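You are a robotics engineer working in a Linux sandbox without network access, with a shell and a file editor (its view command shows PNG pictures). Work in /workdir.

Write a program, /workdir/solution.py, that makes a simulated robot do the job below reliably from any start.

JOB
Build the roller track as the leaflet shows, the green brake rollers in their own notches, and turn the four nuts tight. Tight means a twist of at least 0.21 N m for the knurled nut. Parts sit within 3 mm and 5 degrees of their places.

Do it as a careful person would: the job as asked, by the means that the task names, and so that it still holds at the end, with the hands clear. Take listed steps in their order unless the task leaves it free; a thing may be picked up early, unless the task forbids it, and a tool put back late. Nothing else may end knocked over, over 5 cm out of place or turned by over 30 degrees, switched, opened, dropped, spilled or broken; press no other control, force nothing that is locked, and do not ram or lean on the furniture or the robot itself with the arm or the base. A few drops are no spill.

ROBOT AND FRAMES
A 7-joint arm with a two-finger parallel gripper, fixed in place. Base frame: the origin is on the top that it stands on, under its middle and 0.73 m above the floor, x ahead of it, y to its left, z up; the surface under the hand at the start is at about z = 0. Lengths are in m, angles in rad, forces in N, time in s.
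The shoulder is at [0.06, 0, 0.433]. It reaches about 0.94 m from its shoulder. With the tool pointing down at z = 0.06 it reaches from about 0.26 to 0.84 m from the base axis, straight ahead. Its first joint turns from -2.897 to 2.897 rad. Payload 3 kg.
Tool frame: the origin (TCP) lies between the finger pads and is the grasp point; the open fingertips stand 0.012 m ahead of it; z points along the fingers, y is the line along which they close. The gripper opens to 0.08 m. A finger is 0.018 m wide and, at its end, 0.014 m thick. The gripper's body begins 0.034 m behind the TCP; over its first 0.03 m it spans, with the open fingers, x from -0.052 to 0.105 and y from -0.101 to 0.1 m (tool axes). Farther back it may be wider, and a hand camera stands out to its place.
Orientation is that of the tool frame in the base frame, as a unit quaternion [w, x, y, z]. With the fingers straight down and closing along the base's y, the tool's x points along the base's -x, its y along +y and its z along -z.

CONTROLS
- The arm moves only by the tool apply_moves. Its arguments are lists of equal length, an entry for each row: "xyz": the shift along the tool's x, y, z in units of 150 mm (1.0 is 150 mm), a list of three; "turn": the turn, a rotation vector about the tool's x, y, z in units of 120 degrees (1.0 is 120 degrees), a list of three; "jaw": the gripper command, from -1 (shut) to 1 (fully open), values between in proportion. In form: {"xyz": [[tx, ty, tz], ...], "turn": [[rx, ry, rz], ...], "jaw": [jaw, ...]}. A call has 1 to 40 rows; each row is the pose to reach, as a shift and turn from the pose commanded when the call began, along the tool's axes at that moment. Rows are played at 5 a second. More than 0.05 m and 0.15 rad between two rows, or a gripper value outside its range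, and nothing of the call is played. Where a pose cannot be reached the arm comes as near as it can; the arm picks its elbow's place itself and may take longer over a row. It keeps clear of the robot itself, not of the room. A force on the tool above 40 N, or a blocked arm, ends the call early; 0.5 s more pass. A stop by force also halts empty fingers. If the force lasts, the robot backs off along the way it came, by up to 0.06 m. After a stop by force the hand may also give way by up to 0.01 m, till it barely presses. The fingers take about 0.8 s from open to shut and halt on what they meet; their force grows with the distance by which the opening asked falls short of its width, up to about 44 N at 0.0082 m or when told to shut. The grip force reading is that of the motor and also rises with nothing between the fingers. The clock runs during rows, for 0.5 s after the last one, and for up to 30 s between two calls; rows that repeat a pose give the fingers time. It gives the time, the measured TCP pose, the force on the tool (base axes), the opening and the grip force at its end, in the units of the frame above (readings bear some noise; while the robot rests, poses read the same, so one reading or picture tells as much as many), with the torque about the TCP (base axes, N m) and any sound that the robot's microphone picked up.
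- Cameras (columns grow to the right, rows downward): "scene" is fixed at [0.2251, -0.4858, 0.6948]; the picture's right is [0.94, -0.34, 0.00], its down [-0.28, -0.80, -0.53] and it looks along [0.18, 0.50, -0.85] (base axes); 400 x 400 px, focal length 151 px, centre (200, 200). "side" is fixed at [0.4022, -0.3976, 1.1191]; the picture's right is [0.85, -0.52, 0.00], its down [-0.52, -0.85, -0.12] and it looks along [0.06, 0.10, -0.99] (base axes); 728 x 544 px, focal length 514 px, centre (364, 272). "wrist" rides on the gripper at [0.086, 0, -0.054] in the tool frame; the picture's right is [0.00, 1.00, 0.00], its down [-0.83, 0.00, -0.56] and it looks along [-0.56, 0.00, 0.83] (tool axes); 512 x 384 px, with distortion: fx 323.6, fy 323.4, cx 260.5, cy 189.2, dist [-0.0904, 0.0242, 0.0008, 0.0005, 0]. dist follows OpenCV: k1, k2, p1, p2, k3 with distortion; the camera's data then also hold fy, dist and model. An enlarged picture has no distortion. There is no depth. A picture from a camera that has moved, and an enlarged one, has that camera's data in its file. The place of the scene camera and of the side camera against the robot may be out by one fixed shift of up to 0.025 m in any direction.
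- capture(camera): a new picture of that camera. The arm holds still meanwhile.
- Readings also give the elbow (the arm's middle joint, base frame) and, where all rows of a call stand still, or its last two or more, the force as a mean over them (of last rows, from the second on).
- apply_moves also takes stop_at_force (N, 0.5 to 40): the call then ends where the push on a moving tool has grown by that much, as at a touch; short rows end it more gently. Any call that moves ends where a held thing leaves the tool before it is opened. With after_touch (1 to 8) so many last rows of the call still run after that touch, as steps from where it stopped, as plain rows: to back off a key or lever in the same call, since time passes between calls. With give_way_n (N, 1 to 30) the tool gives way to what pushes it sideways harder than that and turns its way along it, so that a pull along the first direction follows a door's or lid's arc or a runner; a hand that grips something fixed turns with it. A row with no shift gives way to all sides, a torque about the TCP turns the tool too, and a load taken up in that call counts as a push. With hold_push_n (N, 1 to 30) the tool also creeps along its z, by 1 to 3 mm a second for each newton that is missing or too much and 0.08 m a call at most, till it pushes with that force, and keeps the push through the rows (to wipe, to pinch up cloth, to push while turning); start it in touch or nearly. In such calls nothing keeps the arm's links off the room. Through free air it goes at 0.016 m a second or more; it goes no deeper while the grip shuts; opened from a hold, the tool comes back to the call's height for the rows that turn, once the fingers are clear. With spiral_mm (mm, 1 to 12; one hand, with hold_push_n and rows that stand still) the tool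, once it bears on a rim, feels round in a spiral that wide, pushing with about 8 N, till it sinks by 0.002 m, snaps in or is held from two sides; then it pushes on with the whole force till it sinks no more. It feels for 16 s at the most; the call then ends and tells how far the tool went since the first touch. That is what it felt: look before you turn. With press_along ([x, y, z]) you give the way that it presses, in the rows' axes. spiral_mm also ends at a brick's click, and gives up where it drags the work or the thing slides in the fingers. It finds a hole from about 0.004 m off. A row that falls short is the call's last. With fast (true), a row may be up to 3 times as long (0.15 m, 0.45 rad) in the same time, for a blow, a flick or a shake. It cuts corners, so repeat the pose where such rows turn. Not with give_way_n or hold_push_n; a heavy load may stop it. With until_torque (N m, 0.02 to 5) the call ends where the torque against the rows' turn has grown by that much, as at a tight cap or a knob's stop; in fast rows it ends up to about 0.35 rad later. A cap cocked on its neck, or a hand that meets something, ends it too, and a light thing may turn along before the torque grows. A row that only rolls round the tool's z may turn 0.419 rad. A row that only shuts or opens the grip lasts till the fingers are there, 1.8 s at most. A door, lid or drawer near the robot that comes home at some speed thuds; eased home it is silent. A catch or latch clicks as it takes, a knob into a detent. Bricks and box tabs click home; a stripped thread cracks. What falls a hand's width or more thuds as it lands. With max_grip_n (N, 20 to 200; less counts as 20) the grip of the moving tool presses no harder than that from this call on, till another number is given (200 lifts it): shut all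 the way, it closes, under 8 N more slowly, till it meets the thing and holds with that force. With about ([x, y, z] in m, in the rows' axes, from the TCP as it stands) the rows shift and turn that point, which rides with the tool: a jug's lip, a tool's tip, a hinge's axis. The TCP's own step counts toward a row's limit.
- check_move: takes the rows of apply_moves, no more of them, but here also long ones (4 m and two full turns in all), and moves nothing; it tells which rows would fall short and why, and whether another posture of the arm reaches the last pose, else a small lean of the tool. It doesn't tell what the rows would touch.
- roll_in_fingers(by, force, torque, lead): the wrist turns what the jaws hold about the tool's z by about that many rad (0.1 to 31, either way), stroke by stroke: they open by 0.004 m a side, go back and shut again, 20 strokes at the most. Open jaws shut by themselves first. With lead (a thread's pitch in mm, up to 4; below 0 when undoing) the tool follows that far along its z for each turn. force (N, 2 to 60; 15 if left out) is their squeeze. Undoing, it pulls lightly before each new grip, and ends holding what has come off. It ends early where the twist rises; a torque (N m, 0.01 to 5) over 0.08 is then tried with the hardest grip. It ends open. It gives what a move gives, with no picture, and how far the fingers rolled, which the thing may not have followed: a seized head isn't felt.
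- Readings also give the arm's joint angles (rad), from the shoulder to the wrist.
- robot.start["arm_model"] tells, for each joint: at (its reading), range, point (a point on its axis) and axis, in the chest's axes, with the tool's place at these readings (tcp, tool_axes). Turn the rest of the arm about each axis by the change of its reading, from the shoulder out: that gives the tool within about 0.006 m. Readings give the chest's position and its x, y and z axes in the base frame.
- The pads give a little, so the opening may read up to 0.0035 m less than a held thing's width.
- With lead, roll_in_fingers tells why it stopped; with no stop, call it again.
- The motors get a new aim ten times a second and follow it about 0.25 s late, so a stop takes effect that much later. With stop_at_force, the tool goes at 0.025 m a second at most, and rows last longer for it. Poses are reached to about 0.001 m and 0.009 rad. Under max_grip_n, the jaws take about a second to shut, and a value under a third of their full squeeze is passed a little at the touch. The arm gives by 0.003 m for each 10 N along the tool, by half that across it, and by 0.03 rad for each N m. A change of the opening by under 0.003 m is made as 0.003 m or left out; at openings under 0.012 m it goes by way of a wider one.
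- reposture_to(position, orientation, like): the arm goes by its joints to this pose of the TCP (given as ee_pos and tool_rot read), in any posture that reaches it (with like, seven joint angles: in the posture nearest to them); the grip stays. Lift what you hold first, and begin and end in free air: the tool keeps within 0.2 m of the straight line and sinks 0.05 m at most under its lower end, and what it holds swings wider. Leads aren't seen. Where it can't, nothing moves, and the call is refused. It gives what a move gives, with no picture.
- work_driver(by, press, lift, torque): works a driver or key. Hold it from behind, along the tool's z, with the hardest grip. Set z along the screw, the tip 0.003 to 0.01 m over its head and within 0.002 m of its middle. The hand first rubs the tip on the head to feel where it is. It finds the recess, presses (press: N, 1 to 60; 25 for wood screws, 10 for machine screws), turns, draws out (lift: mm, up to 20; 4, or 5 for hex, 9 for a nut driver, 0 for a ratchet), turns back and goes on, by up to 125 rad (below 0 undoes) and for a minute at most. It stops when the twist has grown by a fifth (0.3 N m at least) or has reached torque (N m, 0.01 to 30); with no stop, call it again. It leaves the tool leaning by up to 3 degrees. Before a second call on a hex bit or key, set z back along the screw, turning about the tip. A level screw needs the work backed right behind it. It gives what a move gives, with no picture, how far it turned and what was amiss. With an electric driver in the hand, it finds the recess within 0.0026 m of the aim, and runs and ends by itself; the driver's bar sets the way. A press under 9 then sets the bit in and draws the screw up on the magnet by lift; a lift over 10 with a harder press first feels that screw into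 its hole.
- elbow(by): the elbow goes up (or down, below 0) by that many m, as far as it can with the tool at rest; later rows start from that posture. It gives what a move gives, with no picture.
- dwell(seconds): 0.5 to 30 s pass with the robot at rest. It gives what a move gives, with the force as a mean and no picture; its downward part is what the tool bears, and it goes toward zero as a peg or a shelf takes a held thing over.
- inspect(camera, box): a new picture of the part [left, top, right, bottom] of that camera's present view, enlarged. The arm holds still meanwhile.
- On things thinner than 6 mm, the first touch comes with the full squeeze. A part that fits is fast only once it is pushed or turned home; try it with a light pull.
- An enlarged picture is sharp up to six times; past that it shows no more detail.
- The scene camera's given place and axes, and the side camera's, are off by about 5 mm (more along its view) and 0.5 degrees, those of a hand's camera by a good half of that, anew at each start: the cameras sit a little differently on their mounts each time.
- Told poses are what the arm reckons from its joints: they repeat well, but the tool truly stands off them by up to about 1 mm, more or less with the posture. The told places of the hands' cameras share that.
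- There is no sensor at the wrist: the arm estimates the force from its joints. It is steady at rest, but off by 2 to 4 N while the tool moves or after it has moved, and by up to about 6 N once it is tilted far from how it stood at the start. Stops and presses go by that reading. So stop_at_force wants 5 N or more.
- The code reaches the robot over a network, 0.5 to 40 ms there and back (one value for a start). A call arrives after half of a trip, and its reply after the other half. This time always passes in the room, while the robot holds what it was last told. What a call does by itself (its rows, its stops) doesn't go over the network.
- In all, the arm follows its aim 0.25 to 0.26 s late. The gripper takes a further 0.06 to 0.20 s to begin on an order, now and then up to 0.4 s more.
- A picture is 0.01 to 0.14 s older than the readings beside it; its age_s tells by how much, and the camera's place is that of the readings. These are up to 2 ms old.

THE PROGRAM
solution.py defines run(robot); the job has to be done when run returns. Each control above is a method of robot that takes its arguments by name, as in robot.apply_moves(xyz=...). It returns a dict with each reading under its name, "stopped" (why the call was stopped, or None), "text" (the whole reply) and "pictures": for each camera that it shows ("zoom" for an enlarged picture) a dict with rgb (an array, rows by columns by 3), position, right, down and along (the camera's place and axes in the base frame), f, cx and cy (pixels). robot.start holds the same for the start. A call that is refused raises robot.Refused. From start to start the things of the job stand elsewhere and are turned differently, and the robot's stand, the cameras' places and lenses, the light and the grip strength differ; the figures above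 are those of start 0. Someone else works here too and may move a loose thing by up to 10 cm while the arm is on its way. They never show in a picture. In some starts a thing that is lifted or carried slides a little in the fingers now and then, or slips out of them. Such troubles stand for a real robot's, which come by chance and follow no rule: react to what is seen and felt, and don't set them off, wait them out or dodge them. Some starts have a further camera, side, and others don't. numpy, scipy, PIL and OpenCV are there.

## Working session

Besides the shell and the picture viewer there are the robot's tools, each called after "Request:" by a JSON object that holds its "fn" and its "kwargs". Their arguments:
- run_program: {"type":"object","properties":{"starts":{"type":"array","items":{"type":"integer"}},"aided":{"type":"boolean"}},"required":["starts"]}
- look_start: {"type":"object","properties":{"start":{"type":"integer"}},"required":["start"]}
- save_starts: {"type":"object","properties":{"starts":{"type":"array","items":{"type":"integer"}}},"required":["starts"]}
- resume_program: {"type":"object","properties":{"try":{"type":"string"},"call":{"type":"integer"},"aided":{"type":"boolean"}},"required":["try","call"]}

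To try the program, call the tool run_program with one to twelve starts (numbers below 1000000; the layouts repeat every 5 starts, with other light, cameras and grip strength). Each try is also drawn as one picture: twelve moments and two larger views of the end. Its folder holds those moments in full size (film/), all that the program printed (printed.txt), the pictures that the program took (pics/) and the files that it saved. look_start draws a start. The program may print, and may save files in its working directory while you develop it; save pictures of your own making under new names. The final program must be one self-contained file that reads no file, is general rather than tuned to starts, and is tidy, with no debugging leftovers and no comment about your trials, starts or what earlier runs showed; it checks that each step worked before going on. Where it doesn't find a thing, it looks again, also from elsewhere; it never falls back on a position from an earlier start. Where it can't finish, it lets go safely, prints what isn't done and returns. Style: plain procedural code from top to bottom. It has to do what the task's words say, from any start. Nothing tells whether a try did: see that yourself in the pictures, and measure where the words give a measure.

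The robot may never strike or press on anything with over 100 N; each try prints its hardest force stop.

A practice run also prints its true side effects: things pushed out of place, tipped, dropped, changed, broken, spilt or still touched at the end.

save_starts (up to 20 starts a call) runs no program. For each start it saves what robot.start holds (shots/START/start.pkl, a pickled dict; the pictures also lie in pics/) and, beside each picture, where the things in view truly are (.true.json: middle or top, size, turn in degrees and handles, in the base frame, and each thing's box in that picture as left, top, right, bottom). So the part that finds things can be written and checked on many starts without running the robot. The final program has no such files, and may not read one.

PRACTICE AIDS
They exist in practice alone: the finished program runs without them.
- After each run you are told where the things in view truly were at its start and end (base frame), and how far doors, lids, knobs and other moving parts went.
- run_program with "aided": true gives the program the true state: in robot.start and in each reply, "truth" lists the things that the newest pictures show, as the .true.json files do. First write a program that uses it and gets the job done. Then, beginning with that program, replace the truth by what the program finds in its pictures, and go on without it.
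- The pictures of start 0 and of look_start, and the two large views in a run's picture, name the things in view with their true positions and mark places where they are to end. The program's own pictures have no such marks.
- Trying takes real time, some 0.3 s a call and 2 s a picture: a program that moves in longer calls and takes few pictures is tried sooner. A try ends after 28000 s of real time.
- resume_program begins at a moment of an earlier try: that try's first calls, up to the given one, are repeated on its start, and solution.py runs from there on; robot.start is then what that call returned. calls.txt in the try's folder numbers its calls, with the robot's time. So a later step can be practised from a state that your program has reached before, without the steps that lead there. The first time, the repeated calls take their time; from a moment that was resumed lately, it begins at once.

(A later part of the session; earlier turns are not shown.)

View /workdir/v/a.png

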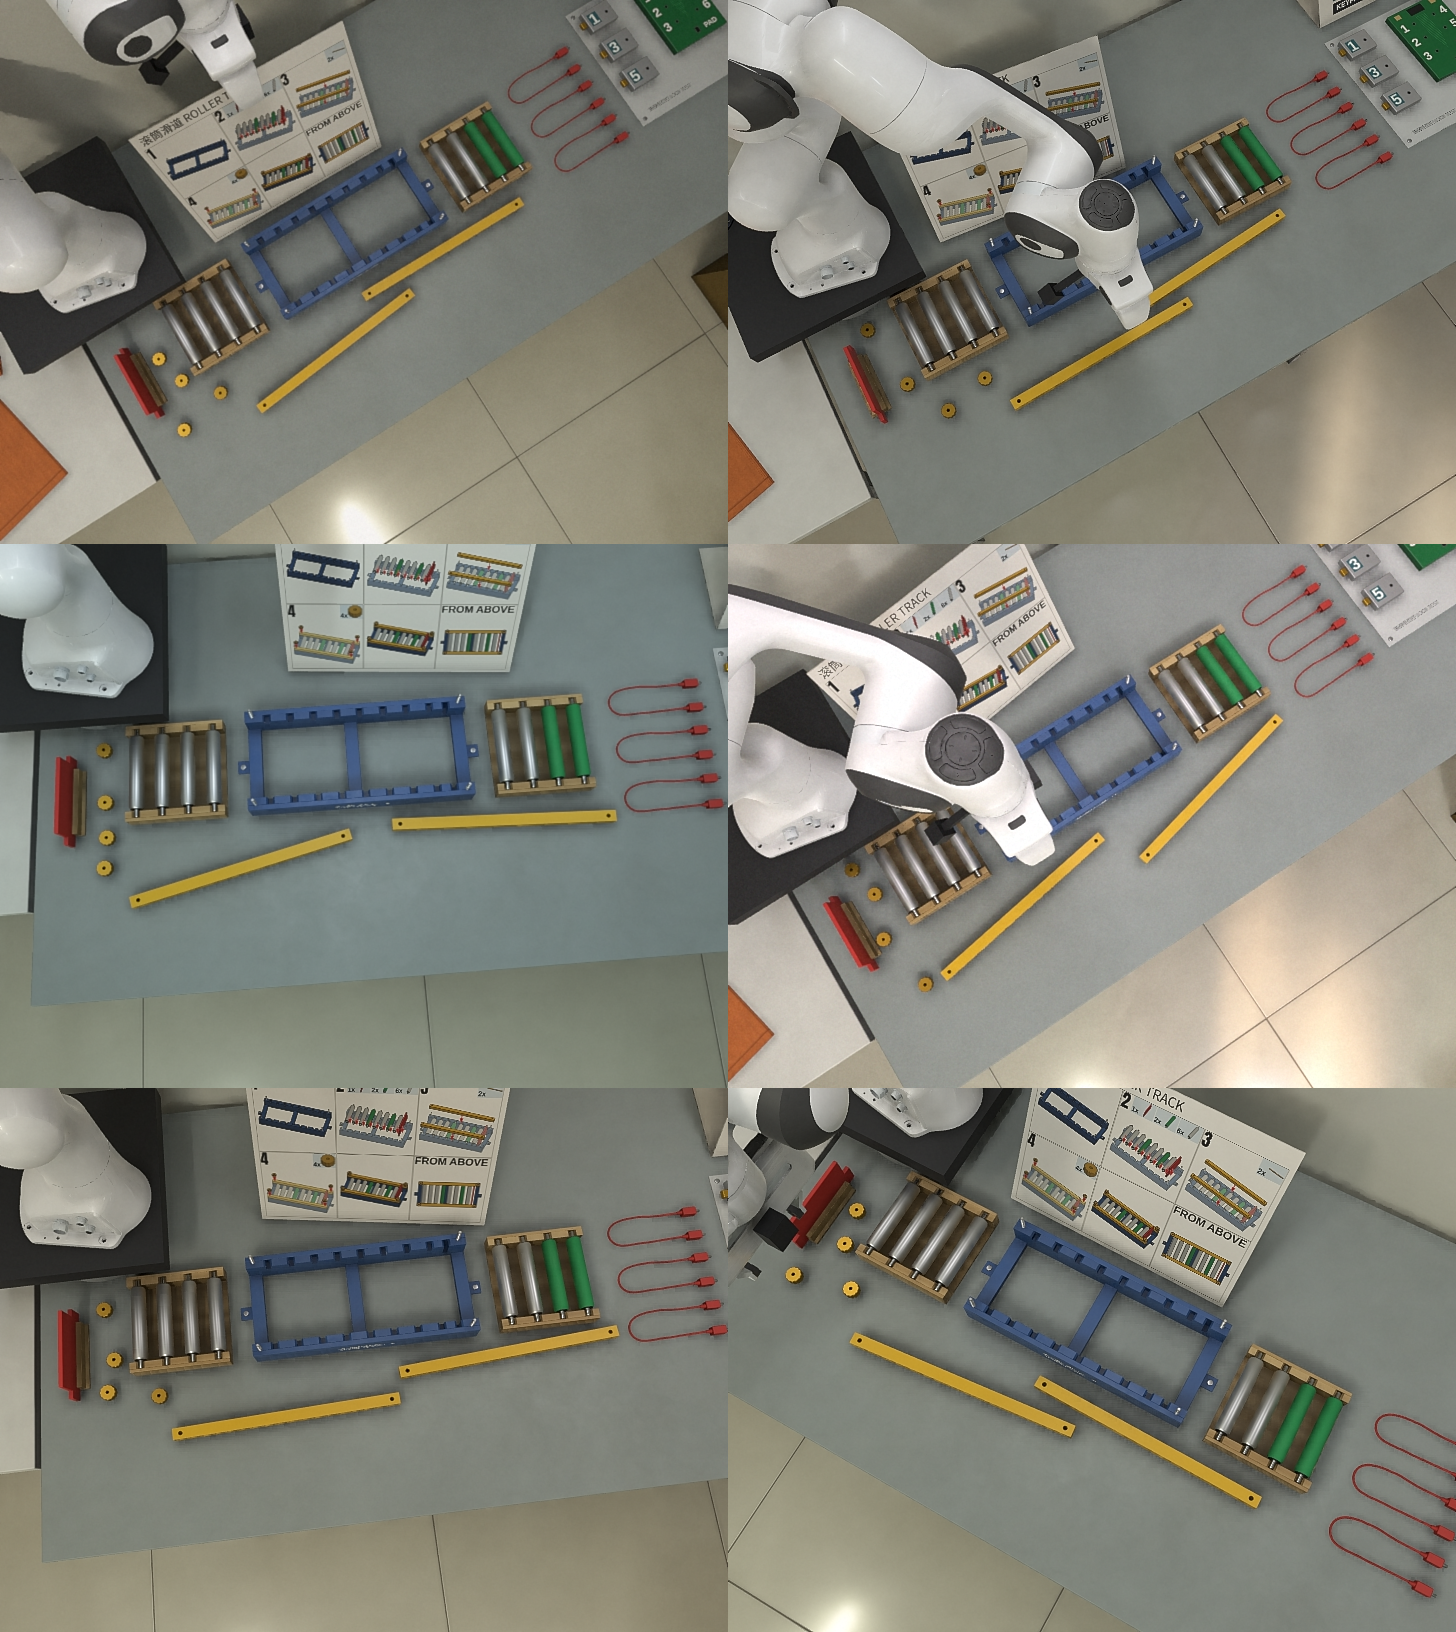

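```bash
cd /workdir; python3 -c "
import json,pickle,glob,os
for i in range(20):
    T={}
    for f in glob.glob(f'shots/{i}/pics/*.true.json'):
        for t in json.load(open(f))['things']:
            T[(t['name'],tuple(t['centre']))]=t
    s=pickle.load(open(f'shots/{i}/start.pkl','rb'))
    print('==',i,s['ee_pos'],s['tool_rot'],s['joint angles'],s['chest position'])
    for c,p in s['pictures'].items(): print('   ',c,p['rgb'].shape,p['position'],p['along'],p['f'])
    if i<11:
      for k in sorted(T): print('      ',k,T[k]['yaw'],T[k]['size'])
"
```

```text
== 0 [0.4324, 0.044, 0.3766] [-0.001, -0.001, 1.0, 0.0] [0.105, -0.463, 0.014, 2.69, 0.007, 0.916, 0.112] [-0.0, -0.0002, 0.4332]
    scene (400, 400, 3) [ 0.2251 -0.4858  0.6948] [ 0.1779  0.5    -0.8476] 151.2
    wrist (384, 512, 3) [0.3453 0.0441 0.4301] [ 5.602e-01 -3.000e-04 -8.284e-01] 323.6
    side (544, 728, 3) [ 0.4022 -0.3976  1.1191] [ 0.0625  0.1015 -0.9929] 514.4
       ('end stop', (-0.045, -0.25, 0.038)) 0.0 [0.008, 0.163, 0.066]
       ('green brake roller', (0.829, -0.208, 0.026)) 0.0 [0.026, 0.162, 0.026]
       ('green brake roller', (0.875, -0.208, 0.026)) 0.0 [0.026, 0.162, 0.026]
       ('guide rail', (0.331, -0.405, 0.009)) 6.0 [0.4, 0.02, 0.018]
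       ('guide rail', (0.637, -0.343, 0.009)) -1.0 [0.4, 0.02, 0.018]
       ('knurled nut', (-0.02, -0.379, 0.009)) -91.0 [0.028, 0.028, 0.017]
       ('knurled nut', (0.006, -0.226, 0.009)) -89.0 [0.028, 0.028, 0.017]
       ('knurled nut', (0.024, -0.289, 0.009)) -117.0 [0.028, 0.028, 0.017]
       ('knurled nut', (0.08, -0.354, 0.009)) -57.0 [0.028, 0.028, 0.017]
       ('steel roller', (0.075, -0.208, 0.026)) 0.0 [0.026, 0.162, 0.026]
       ('steel roller', (0.121, -0.208, 0.026)) 0.0 [0.026, 0.162, 0.026]
       ('steel roller', (0.167, -0.208, 0.026)) 0.0 [0.026, 0.162, 0.026]
       ('steel roller', (0.213, -0.208, 0.026)) 0.0 [0.026, 0.162, 0.026]
       ('steel roller', (0.737, -0.208, 0.026)) 0.0 [0.026, 0.162, 0.026]
       ('steel roller', (0.783, -0.208, 0.026)) 0.0 [0.026, 0.162, 0.026]
       ('track leaflet', (0.439, 0.022, 0.133)) -1.0 [0.42, 0.193, 0.265]
== 1 [0.399, -0.3723, 0.2948] [0.0, 0.0, 1.0, 0.0] [-0.792, 0.072, -0.038, 2.37, 0.003, 0.7, -0.836] [0.0001, 0.0, 0.4329]
    scene (400, 400, 3) [ 0.0588 -0.6307  0.5399] [ 0.308   0.675  -0.6705] 171.1
    wrist (384, 512, 3) [ 0.3119 -0.3718  0.3484] [ 5.628e-01  7.000e-04 -8.266e-01] 323.6
    side (544, 728, 3) [ 0.1977 -0.7107  1.4299] [ 0.1691  0.2993 -0.9391] 747.3
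       ('end stop', (-0.045, -0.25, 0.038)) 0.0 [0.008, 0.163, 0.066]
       ('green brake roller', (0.829, -0.208, 0.026)) 0.0 [0.026, 0.162, 0.026]
       ('green brake roller', (0.875, -0.208, 0.026)) 0.0 [0.026, 0.162, 0.026]
       ('guide rail', (0.377, -0.415, 0.009)) 1.0 [0.4, 0.02, 0.018]
       ('guide rail', (0.644, -0.357, 0.009)) 5.0 [0.4, 0.02, 0.018]
       ('knurled nut', (-0.002, -0.151, 0.009)) -66.0 [0.028, 0.028, 0.017]
       ('knurled nut', (0.021, -0.286, 0.009)) -83.0 [0.028, 0.028, 0.017]
       ('knurled nut', (0.067, -0.37, 0.009)) -63.0 [0.028, 0.028, 0.017]
       ('knurled nut', (0.155, -0.348, 0.009)) -115.0 [0.028, 0.028, 0.017]
       ('steel roller', (0.075, -0.208, 0.026)) 0.0 [0.026, 0.162, 0.026]
       ('steel roller', (0.121, -0.208, 0.026)) 0.0 [0.026, 0.162, 0.026]
       ('steel roller', (0.167, -0.208, 0.026)) 0.0 [0.026, 0.162, 0.026]
       ('steel roller', (0.213, -0.208, 0.026)) 0.0 [0.026, 0.162, 0.026]
       ('steel roller', (0.737, -0.208, 0.026)) 0.0 [0.026, 0.162, 0.026]
       ('steel roller', (0.783, -0.208, 0.026)) 0.0 [0.026, 0.162, 0.026]
       ('track leaflet', (0.419, 0.027, 0.133)) -5.0 [0.42, 0.193, 0.265]
== 2 [0.4338, 0.095, 0.3268] [-0.001, 0.001, 1.0, -0.001] [0.232, -0.33, 0.019, 2.721, 0.007, 0.752, 0.246] [-0.0001, -0.0, 0.4329]
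    scene (400, 400, 3) [ 0.2265 -0.487   0.6944] [ 0.2253  0.4562 -0.8609] 157.4
    wrist (384, 512, 3) [0.3476 0.095  0.3809] [ 0.562  -0.0019 -0.8271] 323.6
    side (544, 728, 3) [ 0.4486 -0.5466  1.1074] [ 0.0156  0.2072 -0.9782] 617.6
       ('end stop', (-0.045, -0.25, 0.038)) 0.0 [0.008, 0.163, 0.066]
       ('green brake roller', (0.829, -0.208, 0.026)) 0.0 [0.026, 0.162, 0.026]
       ('green brake roller', (0.875, -0.208, 0.026)) 0.0 [0.026, 0.162, 0.026]
       ('guide rail', (0.256, -0.392, 0.009)) 13.0 [0.4, 0.02, 0.018]
       ('guide rail', (0.726, -0.342, 0.009)) -2.0 [0.4, 0.02, 0.018]
       ('knurled nut', (0.011, -0.156, 0.009)) -111.0 [0.028, 0.028, 0.017]
       ('knurled nut', (0.015, -0.374, 0.009)) -110.0 [0.028, 0.028, 0.017]
       ('knurled nut', (0.015, -0.255, 0.009)) -73.0 [0.028, 0.028, 0.017]
       ('knurled nut', (0.018, -0.32, 0.009)) -85.0 [0.028, 0.028, 0.017]
       ('steel roller', (0.075, -0.208, 0.026)) 0.0 [0.026, 0.162, 0.026]
       ('steel roller', (0.121, -0.208, 0.026)) 0.0 [0.026, 0.162, 0.026]
       ('steel roller', (0.167, -0.208, 0.026)) 0.0 [0.026, 0.162, 0.026]
       ('steel roller', (0.213, -0.208, 0.026)) 0.0 [0.026, 0.162, 0.026]
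       ('steel roller', (0.737, -0.208, 0.026)) 0.0 [0.026, 0.162, 0.026]
       ('steel roller', (0.783, -0.208, 0.026)) 0.0 [0.026, 0.162, 0.026]
       ('track leaflet', (0.572, 0.057, 0.133)) -5.0 [0.42, 0.193, 0.265]
== 3 [0.3453, -0.2666, 0.3275] [0.0, 0.0, 1.0, 0.0] [-0.752, -0.316, 0.002, 2.707, 0.0, 0.75, -0.752] [0.0001, -0.0, 0.4329]
    scene (400, 400, 3) [ 0.0606 -0.6314  0.5401] [ 0.372   0.6513 -0.6614] 156.6
    wrist (384, 512, 3) [ 0.2594 -0.2659  0.3813] [ 0.5614  0.0013 -0.8275] 323.6
    side (544, 728, 3) [ 0.3776 -0.4539  1.1259] [ 0.0811  0.1253 -0.9888] 568.1
       ('end stop', (-0.045, -0.25, 0.038)) 0.0 [0.008, 0.163, 0.066]
       ('green brake roller', (0.829, -0.208, 0.026)) 0.0 [0.026, 0.162, 0.026]
       ('green brake roller', (0.875, -0.208, 0.026)) 0.0 [0.026, 0.162, 0.026]
       ('guide rail', (0.254, -0.381, 0.009)) 9.0 [0.4, 0.02, 0.018]
       ('guide rail', (0.689, -0.389, 0.009)) 13.0 [0.4, 0.02, 0.018]
       ('knurled nut', (-0.005, -0.29, 0.009)) -92.0 [0.028, 0.028, 0.017]
       ('knurled nut', (0.009, -0.142, 0.009)) -52.0 [0.028, 0.028, 0.017]
       ('knurled nut', (0.02, -0.406, 0.009)) -85.0 [0.028, 0.028, 0.017]
       ('knurled nut', (0.023, -0.207, 0.009)) -111.0 [0.028, 0.028, 0.017]
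       ('steel roller', (0.075, -0.208, 0.026)) 0.0 [0.026, 0.162, 0.026]
       ('steel roller', (0.121, -0.208, 0.026)) 0.0 [0.026, 0.162, 0.026]
       ('steel roller', (0.167, -0.208, 0.026)) 0.0 [0.026, 0.162, 0.026]
       ('steel roller', (0.213, -0.208, 0.026)) 0.0 [0.026, 0.162, 0.026]
       ('steel roller', (0.737, -0.208, 0.026)) 0.0 [0.026, 0.162, 0.026]
       ('steel roller', (0.783, -0.208, 0.026)) 0.0 [0.026, 0.162, 0.026]
       ('track leaflet', (0.399, 0.074, 0.133)) 8.0 [0.42, 0.193, 0.265]
== 4 [0.4706, 0.1181, 0.365] [0.0, 0.0, 1.0, 0.0] [0.244, -0.274, 0.035, 2.553, 0.012, 0.86, 0.271] [-0.0002, 0.0, 0.433]
    scene (400, 400, 3) [ 0.2259 -0.6309  0.6986] [ 0.2076  0.668  -0.7146] 180.8
    wrist (384, 512, 3) [0.3854 0.1181 0.4186] [ 5.620e-01 -5.000e-04 -8.272e-01] 323.6
    side (544, 728, 3) [ 0.4324 -0.5693  1.1024] [ 0.0252  0.2188 -0.9755] 616.8
       ('end stop', (-0.045, -0.25, 0.038)) 0.0 [0.008, 0.163, 0.066]
       ('green brake roller', (0.829, -0.208, 0.026)) 0.0 [0.026, 0.162, 0.026]
       ('green brake roller', (0.875, -0.208, 0.026)) 0.0 [0.026, 0.162, 0.026]
       ('guide rail', (0.321, -0.403, 0.009)) 2.0 [0.4, 0.02, 0.018]
       ('guide rail', (0.726, -0.335, 0.009)) 4.0 [0.4, 0.02, 0.018]
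       ('knurled nut', (0.008, -0.17, 0.009)) -89.0 [0.028, 0.028, 0.017]
       ('knurled nut', (0.011, -0.324, 0.009)) -121.0 [0.028, 0.028, 0.017]
       ('knurled nut', (0.024, -0.266, 0.009)) -79.0 [0.028, 0.028, 0.017]
       ('knurled nut', (0.101, -0.341, 0.009)) -99.0 [0.028, 0.028, 0.017]
       ('steel roller', (0.075, -0.208, 0.026)) 0.0 [0.026, 0.162, 0.026]
       ('steel roller', (0.121, -0.208, 0.026)) 0.0 [0.026, 0.162, 0.026]
       ('steel roller', (0.167, -0.208, 0.026)) 0.0 [0.026, 0.162, 0.026]
       ('steel roller', (0.213, -0.208, 0.026)) 0.0 [0.026, 0.162, 0.026]
       ('steel roller', (0.737, -0.208, 0.026)) 0.0 [0.026, 0.162, 0.026]
       ('steel roller', (0.783, -0.208, 0.026)) 0.0 [0.026, 0.162, 0.026]
       ('track leaflet', (0.53, 0.041, 0.133)) -9.0 [0.42, 0.193, 0.265]
== 5 [0.1221, -0.3961, 0.3276] [0.001, 0.003, 1.0, 0.002] [-1.41, -0.281, -0.005, 2.672, 0.0, 0.754, -1.412] [0.0, -0.0, 0.4332]
    scene (400, 400, 3) [ 0.3983 -0.6339  0.6955] [-0.06    0.5644 -0.8234] 181.5
    wrist (384, 512, 3) [ 0.0365 -0.3962  0.3814] [ 5.640e-01 -4.000e-04 -8.258e-01] 323.6
    side (544, 728, 3) [ 0.6427 -0.5422  1.1036] [-0.1278  0.2364 -0.9632] 678.6
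       ('end stop', (-0.045, -0.25, 0.038)) 0.0 [0.008, 0.163, 0.066]
       ('green brake roller', (0.829, -0.208, 0.026)) 0.0 [0.026, 0.162, 0.026]
       ('green brake roller', (0.875, -0.208, 0.026)) 0.0 [0.026, 0.162, 0.026]
       ('guide rail', (0.331, -0.405, 0.009)) 6.0 [0.4, 0.02, 0.018]
       ('guide rail', (0.637, -0.343, 0.009)) -1.0 [0.4, 0.02, 0.018]
       ('knurled nut', (-0.02, -0.379, 0.009)) -91.0 [0.028, 0.028, 0.017]
       ('knurled nut', (0.006, -0.226, 0.009)) -89.0 [0.028, 0.028, 0.017]
       ('knurled nut', (0.024, -0.289, 0.009)) -117.0 [0.028, 0.028, 0.017]
       ('knurled nut', (0.08, -0.354, 0.009)) -57.0 [0.028, 0.028, 0.017]
       ('steel roller', (0.075, -0.208, 0.026)) 0.0 [0.026, 0.162, 0.026]
       ('steel roller', (0.121, -0.208, 0.026)) 0.0 [0.026, 0.162, 0.026]
       ('steel roller', (0.167, -0.208, 0.026)) 0.0 [0.026, 0.162, 0.026]
       ('steel roller', (0.213, -0.208, 0.026)) 0.0 [0.026, 0.162, 0.026]
       ('steel roller', (0.737, -0.208, 0.026)) 0.0 [0.026, 0.162, 0.026]
       ('steel roller', (0.783, -0.208, 0.026)) 0.0 [0.026, 0.162, 0.026]
== 6 [0.5442, 0.0905, 0.3141] [0.0, 0.0, 1.0, 0.0] [0.185, 0.007, 0.0, 2.395, 0.0, 0.742, 0.185] [0.0001, -0.0001, 0.4329]
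    scene (400, 400, 3) [ 0.2261 -0.6319  0.6978] [ 0.2139  0.636  -0.7415] 180.7
    wrist (384, 512, 3) [0.4577 0.0896 0.3678] [ 0.5627 -0.0017 -0.8267] 323.6
    side (544, 728, 3) [ 0.3205 -0.7175  1.3897] [ 0.0798  0.2784 -0.9571] 747.3
       ('end stop', (-0.045, -0.25, 0.038)) 0.0 [0.008, 0.163, 0.066]
       ('green brake roller', (0.829, -0.208, 0.026)) 0.0 [0.026, 0.162, 0.026]
       ('green brake roller', (0.875, -0.208, 0.026)) 0.0 [0.026, 0.162, 0.026]
       ('guide rail', (0.377, -0.415, 0.009)) 1.0 [0.4, 0.02, 0.018]
       ('guide rail', (0.644, -0.357, 0.009)) 5.0 [0.4, 0.02, 0.018]
       ('knurled nut', (-0.002, -0.151, 0.009)) -66.0 [0.028, 0.028, 0.017]
       ('knurled nut', (0.021, -0.286, 0.009)) -83.0 [0.028, 0.028, 0.017]
       ('knurled nut', (0.067, -0.37, 0.009)) -63.0 [0.028, 0.028, 0.017]
       ('knurled nut', (0.155, -0.348, 0.009)) -115.0 [0.028, 0.028, 0.017]
       ('steel roller', (0.075, -0.208, 0.026)) 0.0 [0.026, 0.162, 0.026]
       ('steel roller', (0.121, -0.208, 0.026)) 0.0 [0.026, 0.162, 0.026]
       ('steel roller', (0.167, -0.208, 0.026)) 0.0 [0.026, 0.162, 0.026]
       ('steel roller', (0.213, -0.208, 0.026)) 0.0 [0.026, 0.162, 0.026]
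       ('steel roller', (0.737, -0.208, 0.026)) 0.0 [0.026, 0.162, 0.026]
       ('steel roller', (0.783, -0.208, 0.026)) 0.0 [0.026, 0.162, 0.026]
       ('track leaflet', (0.419, 0.027, 0.133)) -5.0 [0.42, 0.193, 0.265]
== 7 [0.1786, -0.4617, 0.372] [0.0, 0.0, 1.0, 0.0] [-1.299, -0.136, -0.019, 2.391, -0.003, 0.888, -1.316] [-0.0001, -0.0, 0.433]
    scene (400, 400, 3) [ 0.3924 -0.6299  0.5401] [-0.2684  0.7012 -0.6605] 161.4
    wrist (384, 512, 3) [ 0.0933 -0.4616  0.4257] [ 5.622e-01 -4.000e-04 -8.270e-01] 323.6
    side (544, 728, 3) [ 0.6592 -0.5153  1.1052] [-0.1719  0.1885 -0.9669] 594.1
       ('end stop', (-0.045, -0.25, 0.038)) 0.0 [0.008, 0.163, 0.066]
       ('green brake roller', (0.829, -0.208, 0.026)) 0.0 [0.026, 0.162, 0.026]
       ('green brake roller', (0.875, -0.208, 0.026)) 0.0 [0.026, 0.162, 0.026]
       ('guide rail', (0.256, -0.392, 0.009)) 13.0 [0.4, 0.02, 0.018]
       ('guide rail', (0.726, -0.342, 0.009)) -2.0 [0.4, 0.02, 0.018]
       ('knurled nut', (0.011, -0.156, 0.009)) -111.0 [0.028, 0.028, 0.017]
       ('knurled nut', (0.015, -0.374, 0.009)) -110.0 [0.028, 0.028, 0.017]
       ('knurled nut', (0.015, -0.255, 0.009)) -73.0 [0.028, 0.028, 0.017]
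       ('knurled nut', (0.018, -0.32, 0.009)) -85.0 [0.028, 0.028, 0.017]
       ('steel roller', (0.075, -0.208, 0.026)) 0.0 [0.026, 0.162, 0.026]
       ('steel roller', (0.121, -0.208, 0.026)) 0.0 [0.026, 0.162, 0.026]
       ('steel roller', (0.167, -0.208, 0.026)) 0.0 [0.026, 0.162, 0.026]
       ('steel roller', (0.213, -0.208, 0.026)) 0.0 [0.026, 0.162, 0.026]
       ('steel roller', (0.737, -0.208, 0.026)) 0.0 [0.026, 0.162, 0.026]
       ('steel roller', (0.783, -0.208, 0.026)) 0.0 [0.026, 0.162, 0.026]
== 8 [0.453, -0.1737, 0.3449] [0.0, 0.0, 1.0, 0.0] [0.197, -0.279, -0.618, 2.566, -0.222, 0.819, -0.25] [-0.0002, 0.0001, 0.433]
    scene (400, 400, 3) [ 0.3993 -0.4809  0.5378] [-0.0241  0.6706 -0.7414] 158.1
    wrist (384, 512, 3) [ 0.3677 -0.1741  0.3984] [ 0.5628 -0.0019 -0.8266] 323.6
    side (544, 728, 3) [ 0.4242 -0.692   1.0593] [ 0.0597  0.3633 -0.9297] 585.5
       ('end stop', (-0.045, -0.25, 0.038)) 0.0 [0.008, 0.163, 0.066]
       ('green brake roller', (0.829, -0.208, 0.026)) 0.0 [0.026, 0.162, 0.026]
       ('green brake roller', (0.875, -0.208, 0.026)) 0.0 [0.026, 0.162, 0.026]
       ('guide rail', (0.254, -0.381, 0.009)) 9.0 [0.4, 0.02, 0.018]
       ('guide rail', (0.689, -0.389, 0.009)) 13.0 [0.4, 0.02, 0.018]
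       ('knurled nut', (-0.005, -0.29, 0.009)) -92.0 [0.028, 0.028, 0.017]
       ('knurled nut', (0.009, -0.142, 0.009)) -52.0 [0.028, 0.028, 0.017]
       ('knurled nut', (0.02, -0.406, 0.009)) -85.0 [0.028, 0.028, 0.017]
       ('knurled nut', (0.023, -0.207, 0.009)) -111.0 [0.028, 0.028, 0.017]
       ('steel roller', (0.075, -0.208, 0.026)) 0.0 [0.026, 0.162, 0.026]
       ('steel roller', (0.121, -0.208, 0.026)) 0.0 [0.026, 0.162, 0.026]
       ('steel roller', (0.167, -0.208, 0.026)) 0.0 [0.026, 0.162, 0.026]
       ('steel roller', (0.213, -0.208, 0.026)) 0.0 [0.026, 0.162, 0.026]
       ('steel roller', (0.737, -0.208, 0.026)) 0.0 [0.026, 0.162, 0.026]
       ('steel roller', (0.783, -0.208, 0.026)) 0.0 [0.026, 0.162, 0.026]
       ('track leaflet', (0.399, 0.074, 0.133)) 8.0 [0.42, 0.193, 0.265]
== 9 [0.4104, -0.181, 0.3175] [0.0, 0.0, 1.0, 0.0] [-0.475, -0.281, -0.002, 2.704, 0.0, 0.719, -0.475] [-0.0001, -0.0001, 0.4328]
    scene (400, 400, 3) [ 0.2247 -0.4842  0.5357] [ 0.1655  0.5534 -0.8163] 153.7
    wrist (384, 512, 3) [ 0.3243 -0.1816  0.3713] [ 5.623e-01  3.000e-04 -8.270e-01] 323.6
    side (544, 728, 3) [ 0.3276 -0.6569  1.0888] [ 0.0947  0.301  -0.9489] 635.5
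       ('end stop', (-0.045, -0.25, 0.038)) 0.0 [0.008, 0.163, 0.066]
       ('green brake roller', (0.829, -0.208, 0.026)) 0.0 [0.026, 0.162, 0.026]
       ('green brake roller', (0.875, -0.208, 0.026)) 0.0 [0.026, 0.162, 0.026]
       ('guide rail', (0.321, -0.403, 0.009)) 2.0 [0.4, 0.02, 0.018]
       ('guide rail', (0.726, -0.335, 0.009)) 4.0 [0.4, 0.02, 0.018]
       ('knurled nut', (0.008, -0.17, 0.009)) -89.0 [0.028, 0.028, 0.017]
       ('knurled nut', (0.011, -0.324, 0.009)) -121.0 [0.028, 0.028, 0.017]
       ('knurled nut', (0.024, -0.266, 0.009)) -79.0 [0.028, 0.028, 0.017]
       ('knurled nut', (0.101, -0.341, 0.009)) -99.0 [0.028, 0.028, 0.017]
       ('steel roller', (0.075, -0.208, 0.026)) 0.0 [0.026, 0.162, 0.026]
       ('steel roller', (0.121, -0.208, 0.026)) 0.0 [0.026, 0.162, 0.026]
       ('steel roller', (0.167, -0.208, 0.026)) 0.0 [0.026, 0.162, 0.026]
       ('steel roller', (0.213, -0.208, 0.026)) 0.0 [0.026, 0.162, 0.026]
       ('steel roller', (0.737, -0.208, 0.026)) 0.0 [0.026, 0.162, 0.026]
       ('steel roller', (0.783, -0.208, 0.026)) 0.0 [0.026, 0.162, 0.026]
       ('track leaflet', (0.53, 0.041, 0.133)) -9.0 [0.42, 0.193, 0.265]
== 10 [0.4402, -0.2116, 0.3577] [0.0, -0.001, 1.0, 0.0] [0.22, -0.314, -0.726, 2.532, -0.272, 0.866, -0.302] [0.0, -0.0, 0.433]
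    scene (400, 400, 3) [ 0.2267 -0.6317  0.6981] [ 0.2349  0.6416 -0.7301] 154.9
    wrist (384, 512, 3) [ 0.3543 -0.2116  0.4113] [ 0.5629 -0.     -0.8265] 323.6
    side (544, 728, 3) [ 0.6198 -0.6924  1.0664] [-0.1245  0.3972 -0.9092] 646.0
       ('end stop', (-0.045, -0.25, 0.038)) 0.0 [0.008, 0.163, 0.066]
       ('green brake roller', (0.829, -0.208, 0.026)) 0.0 [0.026, 0.162, 0.026]
       ('green brake roller', (0.875, -0.208, 0.026)) 0.0 [0.026, 0.162, 0.026]
       ('guide rail', (0.331, -0.405, 0.009)) 6.0 [0.4, 0.02, 0.018]
       ('guide rail', (0.638, -0.342, 0.009)) -1.0 [0.4, 0.02, 0.018]
       ('knurled nut', (-0.02, -0.379, 0.009)) -91.0 [0.028, 0.028, 0.017]
       ('knurled nut', (0.006, -0.226, 0.009)) -89.0 [0.028, 0.028, 0.017]
       ('knurled nut', (0.024, -0.289, 0.009)) -117.0 [0.028, 0.028, 0.017]
       ('knurled nut', (0.08, -0.353, 0.009)) -57.0 [0.028, 0.028, 0.017]
       ('steel roller', (0.075, -0.208, 0.026)) 0.0 [0.026, 0.162, 0.026]
       ('steel roller', (0.121, -0.208, 0.026)) 0.0 [0.026, 0.162, 0.026]
       ('steel roller', (0.167, -0.208, 0.026)) 0.0 [0.026, 0.162, 0.026]
       ('steel roller', (0.213, -0.208, 0.026)) 0.0 [0.026, 0.162, 0.026]
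       ('steel roller', (0.737, -0.208, 0.026)) 0.0 [0.026, 0.162, 0.026]
       ('steel roller', (0.783, -0.208, 0.026)) 0.0 [0.026, 0.162, 0.026]
       ('track leaflet', (0.439, 0.022, 0.133)) -1.0 [0.42, 0.193, 0.265]
== 11 [0.3044, -0.3778, 0.2904] [-0.001, -0.001, 1.0, 0.001] [-0.984, -0.058, -0.012, 2.548, -0.002, 0.653, -0.997] [-0.0, 0.0001, 0.433]
    scene (400, 400, 3) [ 0.052  -0.6345  0.6951] [ 0.07    0.545  -0.8355] 168.8
    wrist (384, 512, 3) [ 0.2177 -0.3777  0.3443] [ 0.5618  0.0014 -0.8272] 323.6
    side (544, 728, 3) [ 0.2551 -0.4826  1.4812] [ 0.1443  0.1468 -0.9786] 747.3
== 12 [0.485, -0.0769, 0.2886] [0.0, 0.0, 1.0, 0.0] [0.442, -0.127, -0.634, 2.608, -0.126, 0.639, -0.087] [0.0001, 0.0002, 0.433]
    scene (400, 400, 3) [ 0.3995 -0.4817  0.5371] [-0.0208  0.6435 -0.7651] 168.9
    wrist (384, 512, 3) [ 0.3991 -0.0763  0.3425] [ 5.623e-01  1.000e-04 -8.270e-01] 323.6
    side (544, 728, 3) [ 0.4249 -0.488   1.1367] [ 0.0211  0.1356 -0.9905] 628.9
== 13 [0.4805, -0.0748, 0.2886] [0.0, 0.0, 1.0, 0.0] [0.476, -0.147, -0.67, 2.623, -0.152, 0.639, -0.066] [0.0001, 0.0, 0.4329]
    scene (400, 400, 3) [ 0.3997 -0.4825  0.5364] [-0.0117  0.6116 -0.7911] 175.5
    wrist (384, 512, 3) [ 0.3945 -0.0756  0.3422] [ 5.620e-01  7.000e-04 -8.272e-01] 323.6
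    side (544, 728, 3) [ 0.4582 -0.7282  1.4197] [ 0.0121  0.3087 -0.9511] 747.3
== 14 [0.4851, 0.1193, 0.3675] [0.001, 0.0, 1.0, 0.0] [0.236, -0.234, 0.038, 2.506, 0.01, 0.867, 0.265] [0.0, -0.0001, 0.4331]
    scene (400, 400, 3) [ 0.2261 -0.4838  0.6964] [ 0.2157  0.5703 -0.7926] 163.3
    wrist (384, 512, 3) [0.3995 0.1197 0.4213] [ 5.630e-01  3.000e-04 -8.264e-01] 323.6
    side (544, 728, 3) [ 0.5111 -0.5124  1.1163] [-0.0281  0.2023 -0.9789] 613.1
== 15 [0.4861, -0.1387, 0.3687] [0.002, 0.001, 1.0, 0.001] [0.335, -0.269, -0.642, 2.482, -0.204, 0.885, -0.159] [0.0002, 0.0001, 0.433]
    scene (400, 400, 3) [ 0.2291 -0.49    0.6938] [ 0.3161  0.3518 -0.8811] 150.4
    wrist (384, 512, 3) [ 0.4005 -0.1378  0.4221] [ 0.5644  0.0023 -0.8255] 323.6
    side (544, 728, 3) [ 0.4535 -0.47    1.1409] [ 0.0297  0.1236 -0.9919] 579.4
== 16 [0.3612, -0.3903, 0.2943] [0.0, 0.0, 1.0, 0.0] [-0.911, 0.045, -0.002, 2.405, 0.0, 0.689, -0.913] [-0.0, 0.0, 0.4331]
    scene (400, 400, 3) [ 0.3995 -0.6328  0.5363] [-0.0166  0.6035 -0.7972] 165.8
    wrist (384, 512, 3) [ 0.2741 -0.39    0.3477] [ 5.633e-01  1.000e-04 -8.262e-01] 323.6
    side (544, 728, 3) [ 0.2447 -0.7313  1.4314] [ 0.1316  0.3    -0.9448] 747.3
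== 17 [0.4897, 0.0479, 0.3156] [-0.002, 0.001, 1.0, 0.001] [0.063, -0.162, 0.049, 2.587, 0.014, 0.719, 0.101] [-0.0001, 0.0002, 0.433]
    scene (400, 400, 3) [ 0.2261 -0.6335  0.6966] [ 0.2152  0.5807 -0.7851] 176.8
    wrist (384, 512, 3) [0.4037 0.0473 0.3697] [ 0.5603  0.0015 -0.8283] 323.6
    side (544, 728, 3) [ 0.3725 -0.6843  1.4334] [ 0.0469  0.2571 -0.9652] 747.3
== 18 [0.2851, -0.3803, 0.298] [0.0, -0.001, 1.0, 0.0] [-1.033, -0.098, -0.002, 2.571, -0.002, 0.668, -1.037] [0.0001, 0.0002, 0.4331]
    scene (400, 400, 3) [ 0.0603 -0.6388  0.6948] [ 0.3609  0.3908 -0.8468] 149.6
    wrist (384, 512, 3) [ 0.1984 -0.3812  0.3517] [ 0.5616  0.0011 -0.8274] 323.6
    side (544, 728, 3) [ 0.2956 -0.5354  1.1016] [ 0.1598  0.2228 -0.9617] 575.9
== 19 [0.4802, -0.0716, 0.3017] [0.0, 0.0, 1.0, 0.0] [0.262, -0.166, -0.442, 2.618, -0.113, 0.675, -0.086] [-0.0, 0.0001, 0.4329]
    scene (400, 400, 3) [ 0.0602 -0.63    0.5413] [ 0.3548  0.6987 -0.6213] 189.1
    wrist (384, 512, 3) [ 0.3939 -0.0706  0.3549] [ 0.5629 -0.     -0.8265] 323.6
    side (544, 728, 3) [ 0.5682 -0.6103  1.1002] [-0.0816  0.3157 -0.9453] 634.1
```

```bash
mkdir -p /workdir/dev; cd /workdir; cat > dev/base.py <<'EOF'
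import numpy as np, cv2, pickle, os, time
from scipy.spatial.transform import Rotation as Rot

def quat_R(q):
    return Rot.from_quat([q[1], q[2], q[3], q[0]]).as_matrix()
def R_quat(R):
    q = Rot.from_matrix(R).as_quat(); return [float(q[3]), float(q[0]), float(q[1]), float(q[2])]
DOWN = np.array([[-1., 0, 0], [0, 1, 0], [0, 0, -1]])
def tool_R(yaw, tilt=0.0):
    # yaw: direction (base) the camera looks toward; tilt>0 leans the fingers back so the camera looks more straight down
    return Rot.from_euler('z', yaw).as_matrix() @ Rot.from_euler('y', tilt).as_matrix() @ DOWN
S = {}
def note(r):
    S['r'] = r; S['p'] = np.array(r['ee_pos'], float); S['R'] = quat_R(r['tool_rot']); return r
def rows_to(p, R, step=0.045, astep=0.14):
    d = S['R'].T @ (np.array(p) - S['p']); w = Rot.from_matrix(S['R'].T @ R).as_rotvec()
    n = max(1, int(np.ceil(max(np.linalg.norm(d) / step, np.linalg.norm(w) / astep))))
    return [list(d * k / n / 0.15) for k in range(1, n + 1)], [list(w * k / n / np.radians(120)) for k in range(1, n + 1)]
def go(robot, p, R, jaw=None, step=0.045, **kw):
    if jaw is not None: S['jaw'] = jaw
    while True:
        x, t = rows_to(p, R, step)
        r = note(robot.apply_moves(xyz=x[:40], turn=t[:40], jaw=[S.get('jaw', 1)] * len(x[:40]), **kw))
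        if len(x) <= 40 or r['stopped']: return r
def save(name, pic):
    cv2.imwrite(name + '.png', pic['rgb'][..., ::-1])
    pickle.dump(dict(pic, state={k: v for k, v in S['r'].items() if k != 'pictures'}), open(name + '.pkl', 'wb'))
def brief(r):
    return ' '.join(f"{k}={r.get(k)}" for k in ['clock','ee_pos','tool_rot','ft_force','torque','width','gripper_force','joint angles','stopped'])
CAM = np.array([0.086, 0, -0.054]); CAMAX = np.array([-0.562, 0, 0.827])
def look_pose(target, dist, yaw, tilt):
    R = tool_R(yaw, tilt)
    return np.array(target) - R @ CAMAX * dist - R @ CAM, R
EOF
cat > dev/e1.py <<'EOF'
def run(robot):
    note(robot.start)
    print(os.getcwd(), os.listdir('.'), [a for a in dir(robot) if not a.startswith('_')])
    print({k: v for k, v in robot.start.items() if k not in ('pictures', 'arm_model')})
    r = go(robot, [S['p'][0], S['p'][1], 0.38], tool_R(0))
    print(r['text']); print(r.keys(), r['pictures'].keys())
    t0=time.time()
    def shot(name, target, dist, yaw, tilt, boxes=()):
        p, R = look_pose(target, dist, yaw, tilt)
        r = go(robot, p, R); print(name, p, brief(r), time.time()-t0)
        r = robot.capture(camera='wrist'); save(name, r['pictures']['wrist'])
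        for i, b in enumerate(boxes):
            r = robot.inspect(camera='wrist', box=b); save(f'{name}_z{i}', r['pictures']['zoom'])
            print({k: (v if k != 'rgb' else v.shape) for k, v in r['pictures']['zoom'].items()}, r['text'], time.time()-t0)
    go(robot, [0.46, -0.25, 0.38], tool_R(0))
    shot('leaf', [0.45, 0.03, 0.13], 0.42, np.pi / 2, 0.0, [[90, 70, 430, 310], [256, 70, 430, 200], [256, 180, 430, 310], [90, 70, 270, 200], [90, 180, 270, 310]])
    shot('frame', [0.47, -0.2, 0.03], 0.38, np.pi / 2, 0.597, [[60, 90, 260, 290], [260, 90, 460, 290]])
    shot('frame2', [0.47, -0.2, 0.03], 0.36, np.pi / 2, -0.1, [[60, 90, 260, 290], [260, 90, 460, 290]])
    shot('tray', [0.14, -0.22, 0.03], 0.36, np.pi / 2 - 1.57, 0.3, [[160, 90, 360, 290]])
    shot('stop', [-0.03, -0.26, 0.03], 0.30, -np.pi / 2, 0.0, [[160, 90, 360, 290]])
    shot('stop2', [-0.03, -0.26, 0.03], 0.30, -np.pi, -0.1, [[160, 90, 360, 290]])
EOF
cat dev/base.py dev/e1.py > solution.py
```

```text
(no output)
```

Request:
{"fn": "run_program", "kwargs": {"starts": [0], "aided": true}}

```text
start 0: the program ran to its end; ended at 16 s after 26 calls; force stops 0; side effects: none; picture: runs/003_start0/film.png
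truly, at the start (base frame, m): steel roller middle [0.213, -0.208, 0.026], turned 0.0 degrees; steel roller middle [0.783, -0.208, 0.026], turned 0.0 degrees; steel roller middle [0.121, -0.208, 0.026], turned 0.0 degrees; green brake roller middle [0.829, -0.208, 0.026], turned 0.0 degrees; steel roller middle [0.737, -0.208, 0.026], turned 0.0 degrees; steel roller middle [0.075, -0.208, 0.026], turned 0.0 degrees; green brake roller middle [0.875, -0.208, 0.026], turned 0.0 degrees; steel roller middle [0.167, -0.208, 0.026], turned 0.0 degrees; end stop middle [-0.045, -0.25, 0.038], turned 0.0 degrees; guide rail middle [0.331, -0.405, 0.009], turned 6.0 degrees; guide rail middle [0.637, -0.343, 0.009], turned -1.0 degrees; knurled nut middle [-0.02, -0.379, 0.009], turned -91.0 degrees; knurled nut middle [0.08, -0.354, 0.009], turned -57.0 degrees; knurled nut middle [0.024, -0.289, 0.009], turned -117.0 degrees; knurled nut middle [0.006, -0.226, 0.009], turned -89.0 degrees; track leaflet middle [0.439, 0.022, 0.133], turned -1.0 degrees
truly, at the end (base frame, m): steel roller middle [0.213, -0.208, 0.026], turned 0.0 degrees; steel roller middle [0.783, -0.208, 0.026], turned 0.0 degrees; steel roller middle [0.121, -0.208, 0.026], turned 0.0 degrees; green brake roller middle [0.829, -0.208, 0.026], turned 0.0 degrees; steel roller middle [0.737, -0.208, 0.026], turned 0.0 degrees; steel roller middle [0.075, -0.208, 0.026], turned 0.0 degrees; green brake roller middle [0.875, -0.208, 0.026], turned 0.0 degrees; steel roller middle [0.167, -0.208, 0.026], turned 0.0 degrees; end stop middle [-0.045, -0.25, 0.038], turned 0.0 degrees; guide rail middle [0.331, -0.405, 0.009], turned 6.0 degrees; guide rail middle [0.637, -0.343, 0.009], turned -1.0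 degrees; knurled nut middle [-0.02, -0.379, 0.009], turned -91.0 degrees; knurled nut middle [0.08, -0.354, 0.009], turned -57.0 degrees; knurled nut middle [0.024, -0.289, 0.009], turned -117.0 degrees; knurled nut middle [0.006, -0.226, 0.009], turned -89.0 degrees
rray([ 0.4704, -0.4303,  0.305 ]), 'right': array([-1.    , -0.0066, -0.0031]), 'down': array([-0.007 ,  0.7656,  0.6433]), 'along': array([-0.0019,  0.6433, -0.7656]), 'f': 595.4, 'cx': 448.9, 'cy': 190.8, 'age_s': 0.027, 'rgb': (384, 512, 3)} 1.84 times; it has an f, cx and cy of its own 18.833215713500977
{'position': array([ 0.4704, -0.4302,  0.3051]), 'right': array([-1.    , -0.0065, -0.0031]), 'down': array([-0.007 ,  0.766 ,  0.6428]), 'along': array([-0.0019,  0.6428, -0.7661]), 'f': 596.5, 'cx': 64.9, 'cy': 190.8, 'age_s': 0.033, 'rgb': (384, 512, 3)} 1.84 times; it has an f, cx and cy of its own 19.695103883743286
tray [ 0.10089946 -0.22003114  0.29720952] clock=14.1 ee_pos=[0.1187, -0.224, 0.2963] tool_rot=[-0.143, -0.031, 0.989, -0.002] ft_force=[0.2, 0.3, -1.2] torque=[0.01, 0.17, 0.1] width=0.08 gripper_force=0.0 joint angles=[-0.253, -1.285, -1.033, 3.035, -1.117, 1.606, -0.4] stopped=None 22.817692518234253
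{'position': array([ 0.0507, -0.2284,  0.3723]), 'right': array([-0.0617,  0.9981,  0.0061]), 'down': array([0.9512, 0.0569, 0.303 ]), 'along': array([ 0.3021,  0.0245, -0.953 ]), 'f': 610.2, 'cx': 257.0, 'cy': 190.5, 'age_s': 0.04, 'rgb': (384, 512, 3)} 1.89 times; it has an f, cx and cy of its own 25.073849201202393
stop [-0.03   -0.1774  0.2241] clock=14.9 ee_pos=[0.1187, -0.2241, 0.2963] tool_rot=[-0.144, -0.032, 0.989, -0.001] ft_force=[0.2, 0.3, -1.2] torque=[0.01, 0.17, 0.1] width=0.08 gripper_force=0.0 joint angles=[-0.25, -1.281, -1.033, 3.032, -1.115, 1.607, -0.401] stopped=None 26.01457643508911
{'position': array([ 0.0508, -0.2287,  0.3722]), 'right': array([-0.0633,  0.998 ,  0.0073]), 'down': array([0.9517, 0.0581, 0.3017]), 'along': array([ 0.3007,  0.026 , -0.9534]), 'f': 610.2, 'cx': 257.0, 'cy': 190.5, 'age_s': 0.022, 'rgb': (384, 512, 3)} 1.89 times; it has an f, cx and cy of its own 27.923399209976196
stop2 [ 0.07156501 -0.26        0.21488407] clock=15.8 ee_pos=[0.1187, -0.2241, 0.2963] tool_rot=[-0.144, -0.032, 0.989, -0.001] ft_force=[0.2, 0.3, -1.2] torque=[0.02, 0.17, 0.1] width=0.08 gripper_force=0.1 joint angles=[-0.25, -1.281, -1.033, 3.033, -1.115, 1.607, -0.401] stopped=None 29.04189920425415
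{'position': array([ 0.0508, -0.2287,  0.3722]), 'right': array([-0.0633,  0.998 ,  0.0074]), 'down': array([0.9516, 0.0581, 0.3018]), 'along': array([ 0.3008,  0.026 , -0.9533]), 'f': 610.2, 'cx': 257.0, 'cy': 190.5, 'age_s': 0.018, 'rgb': (384, 512, 3)} 1.89 times; it has an f, cx and cy of its own 30.89377737045288
```

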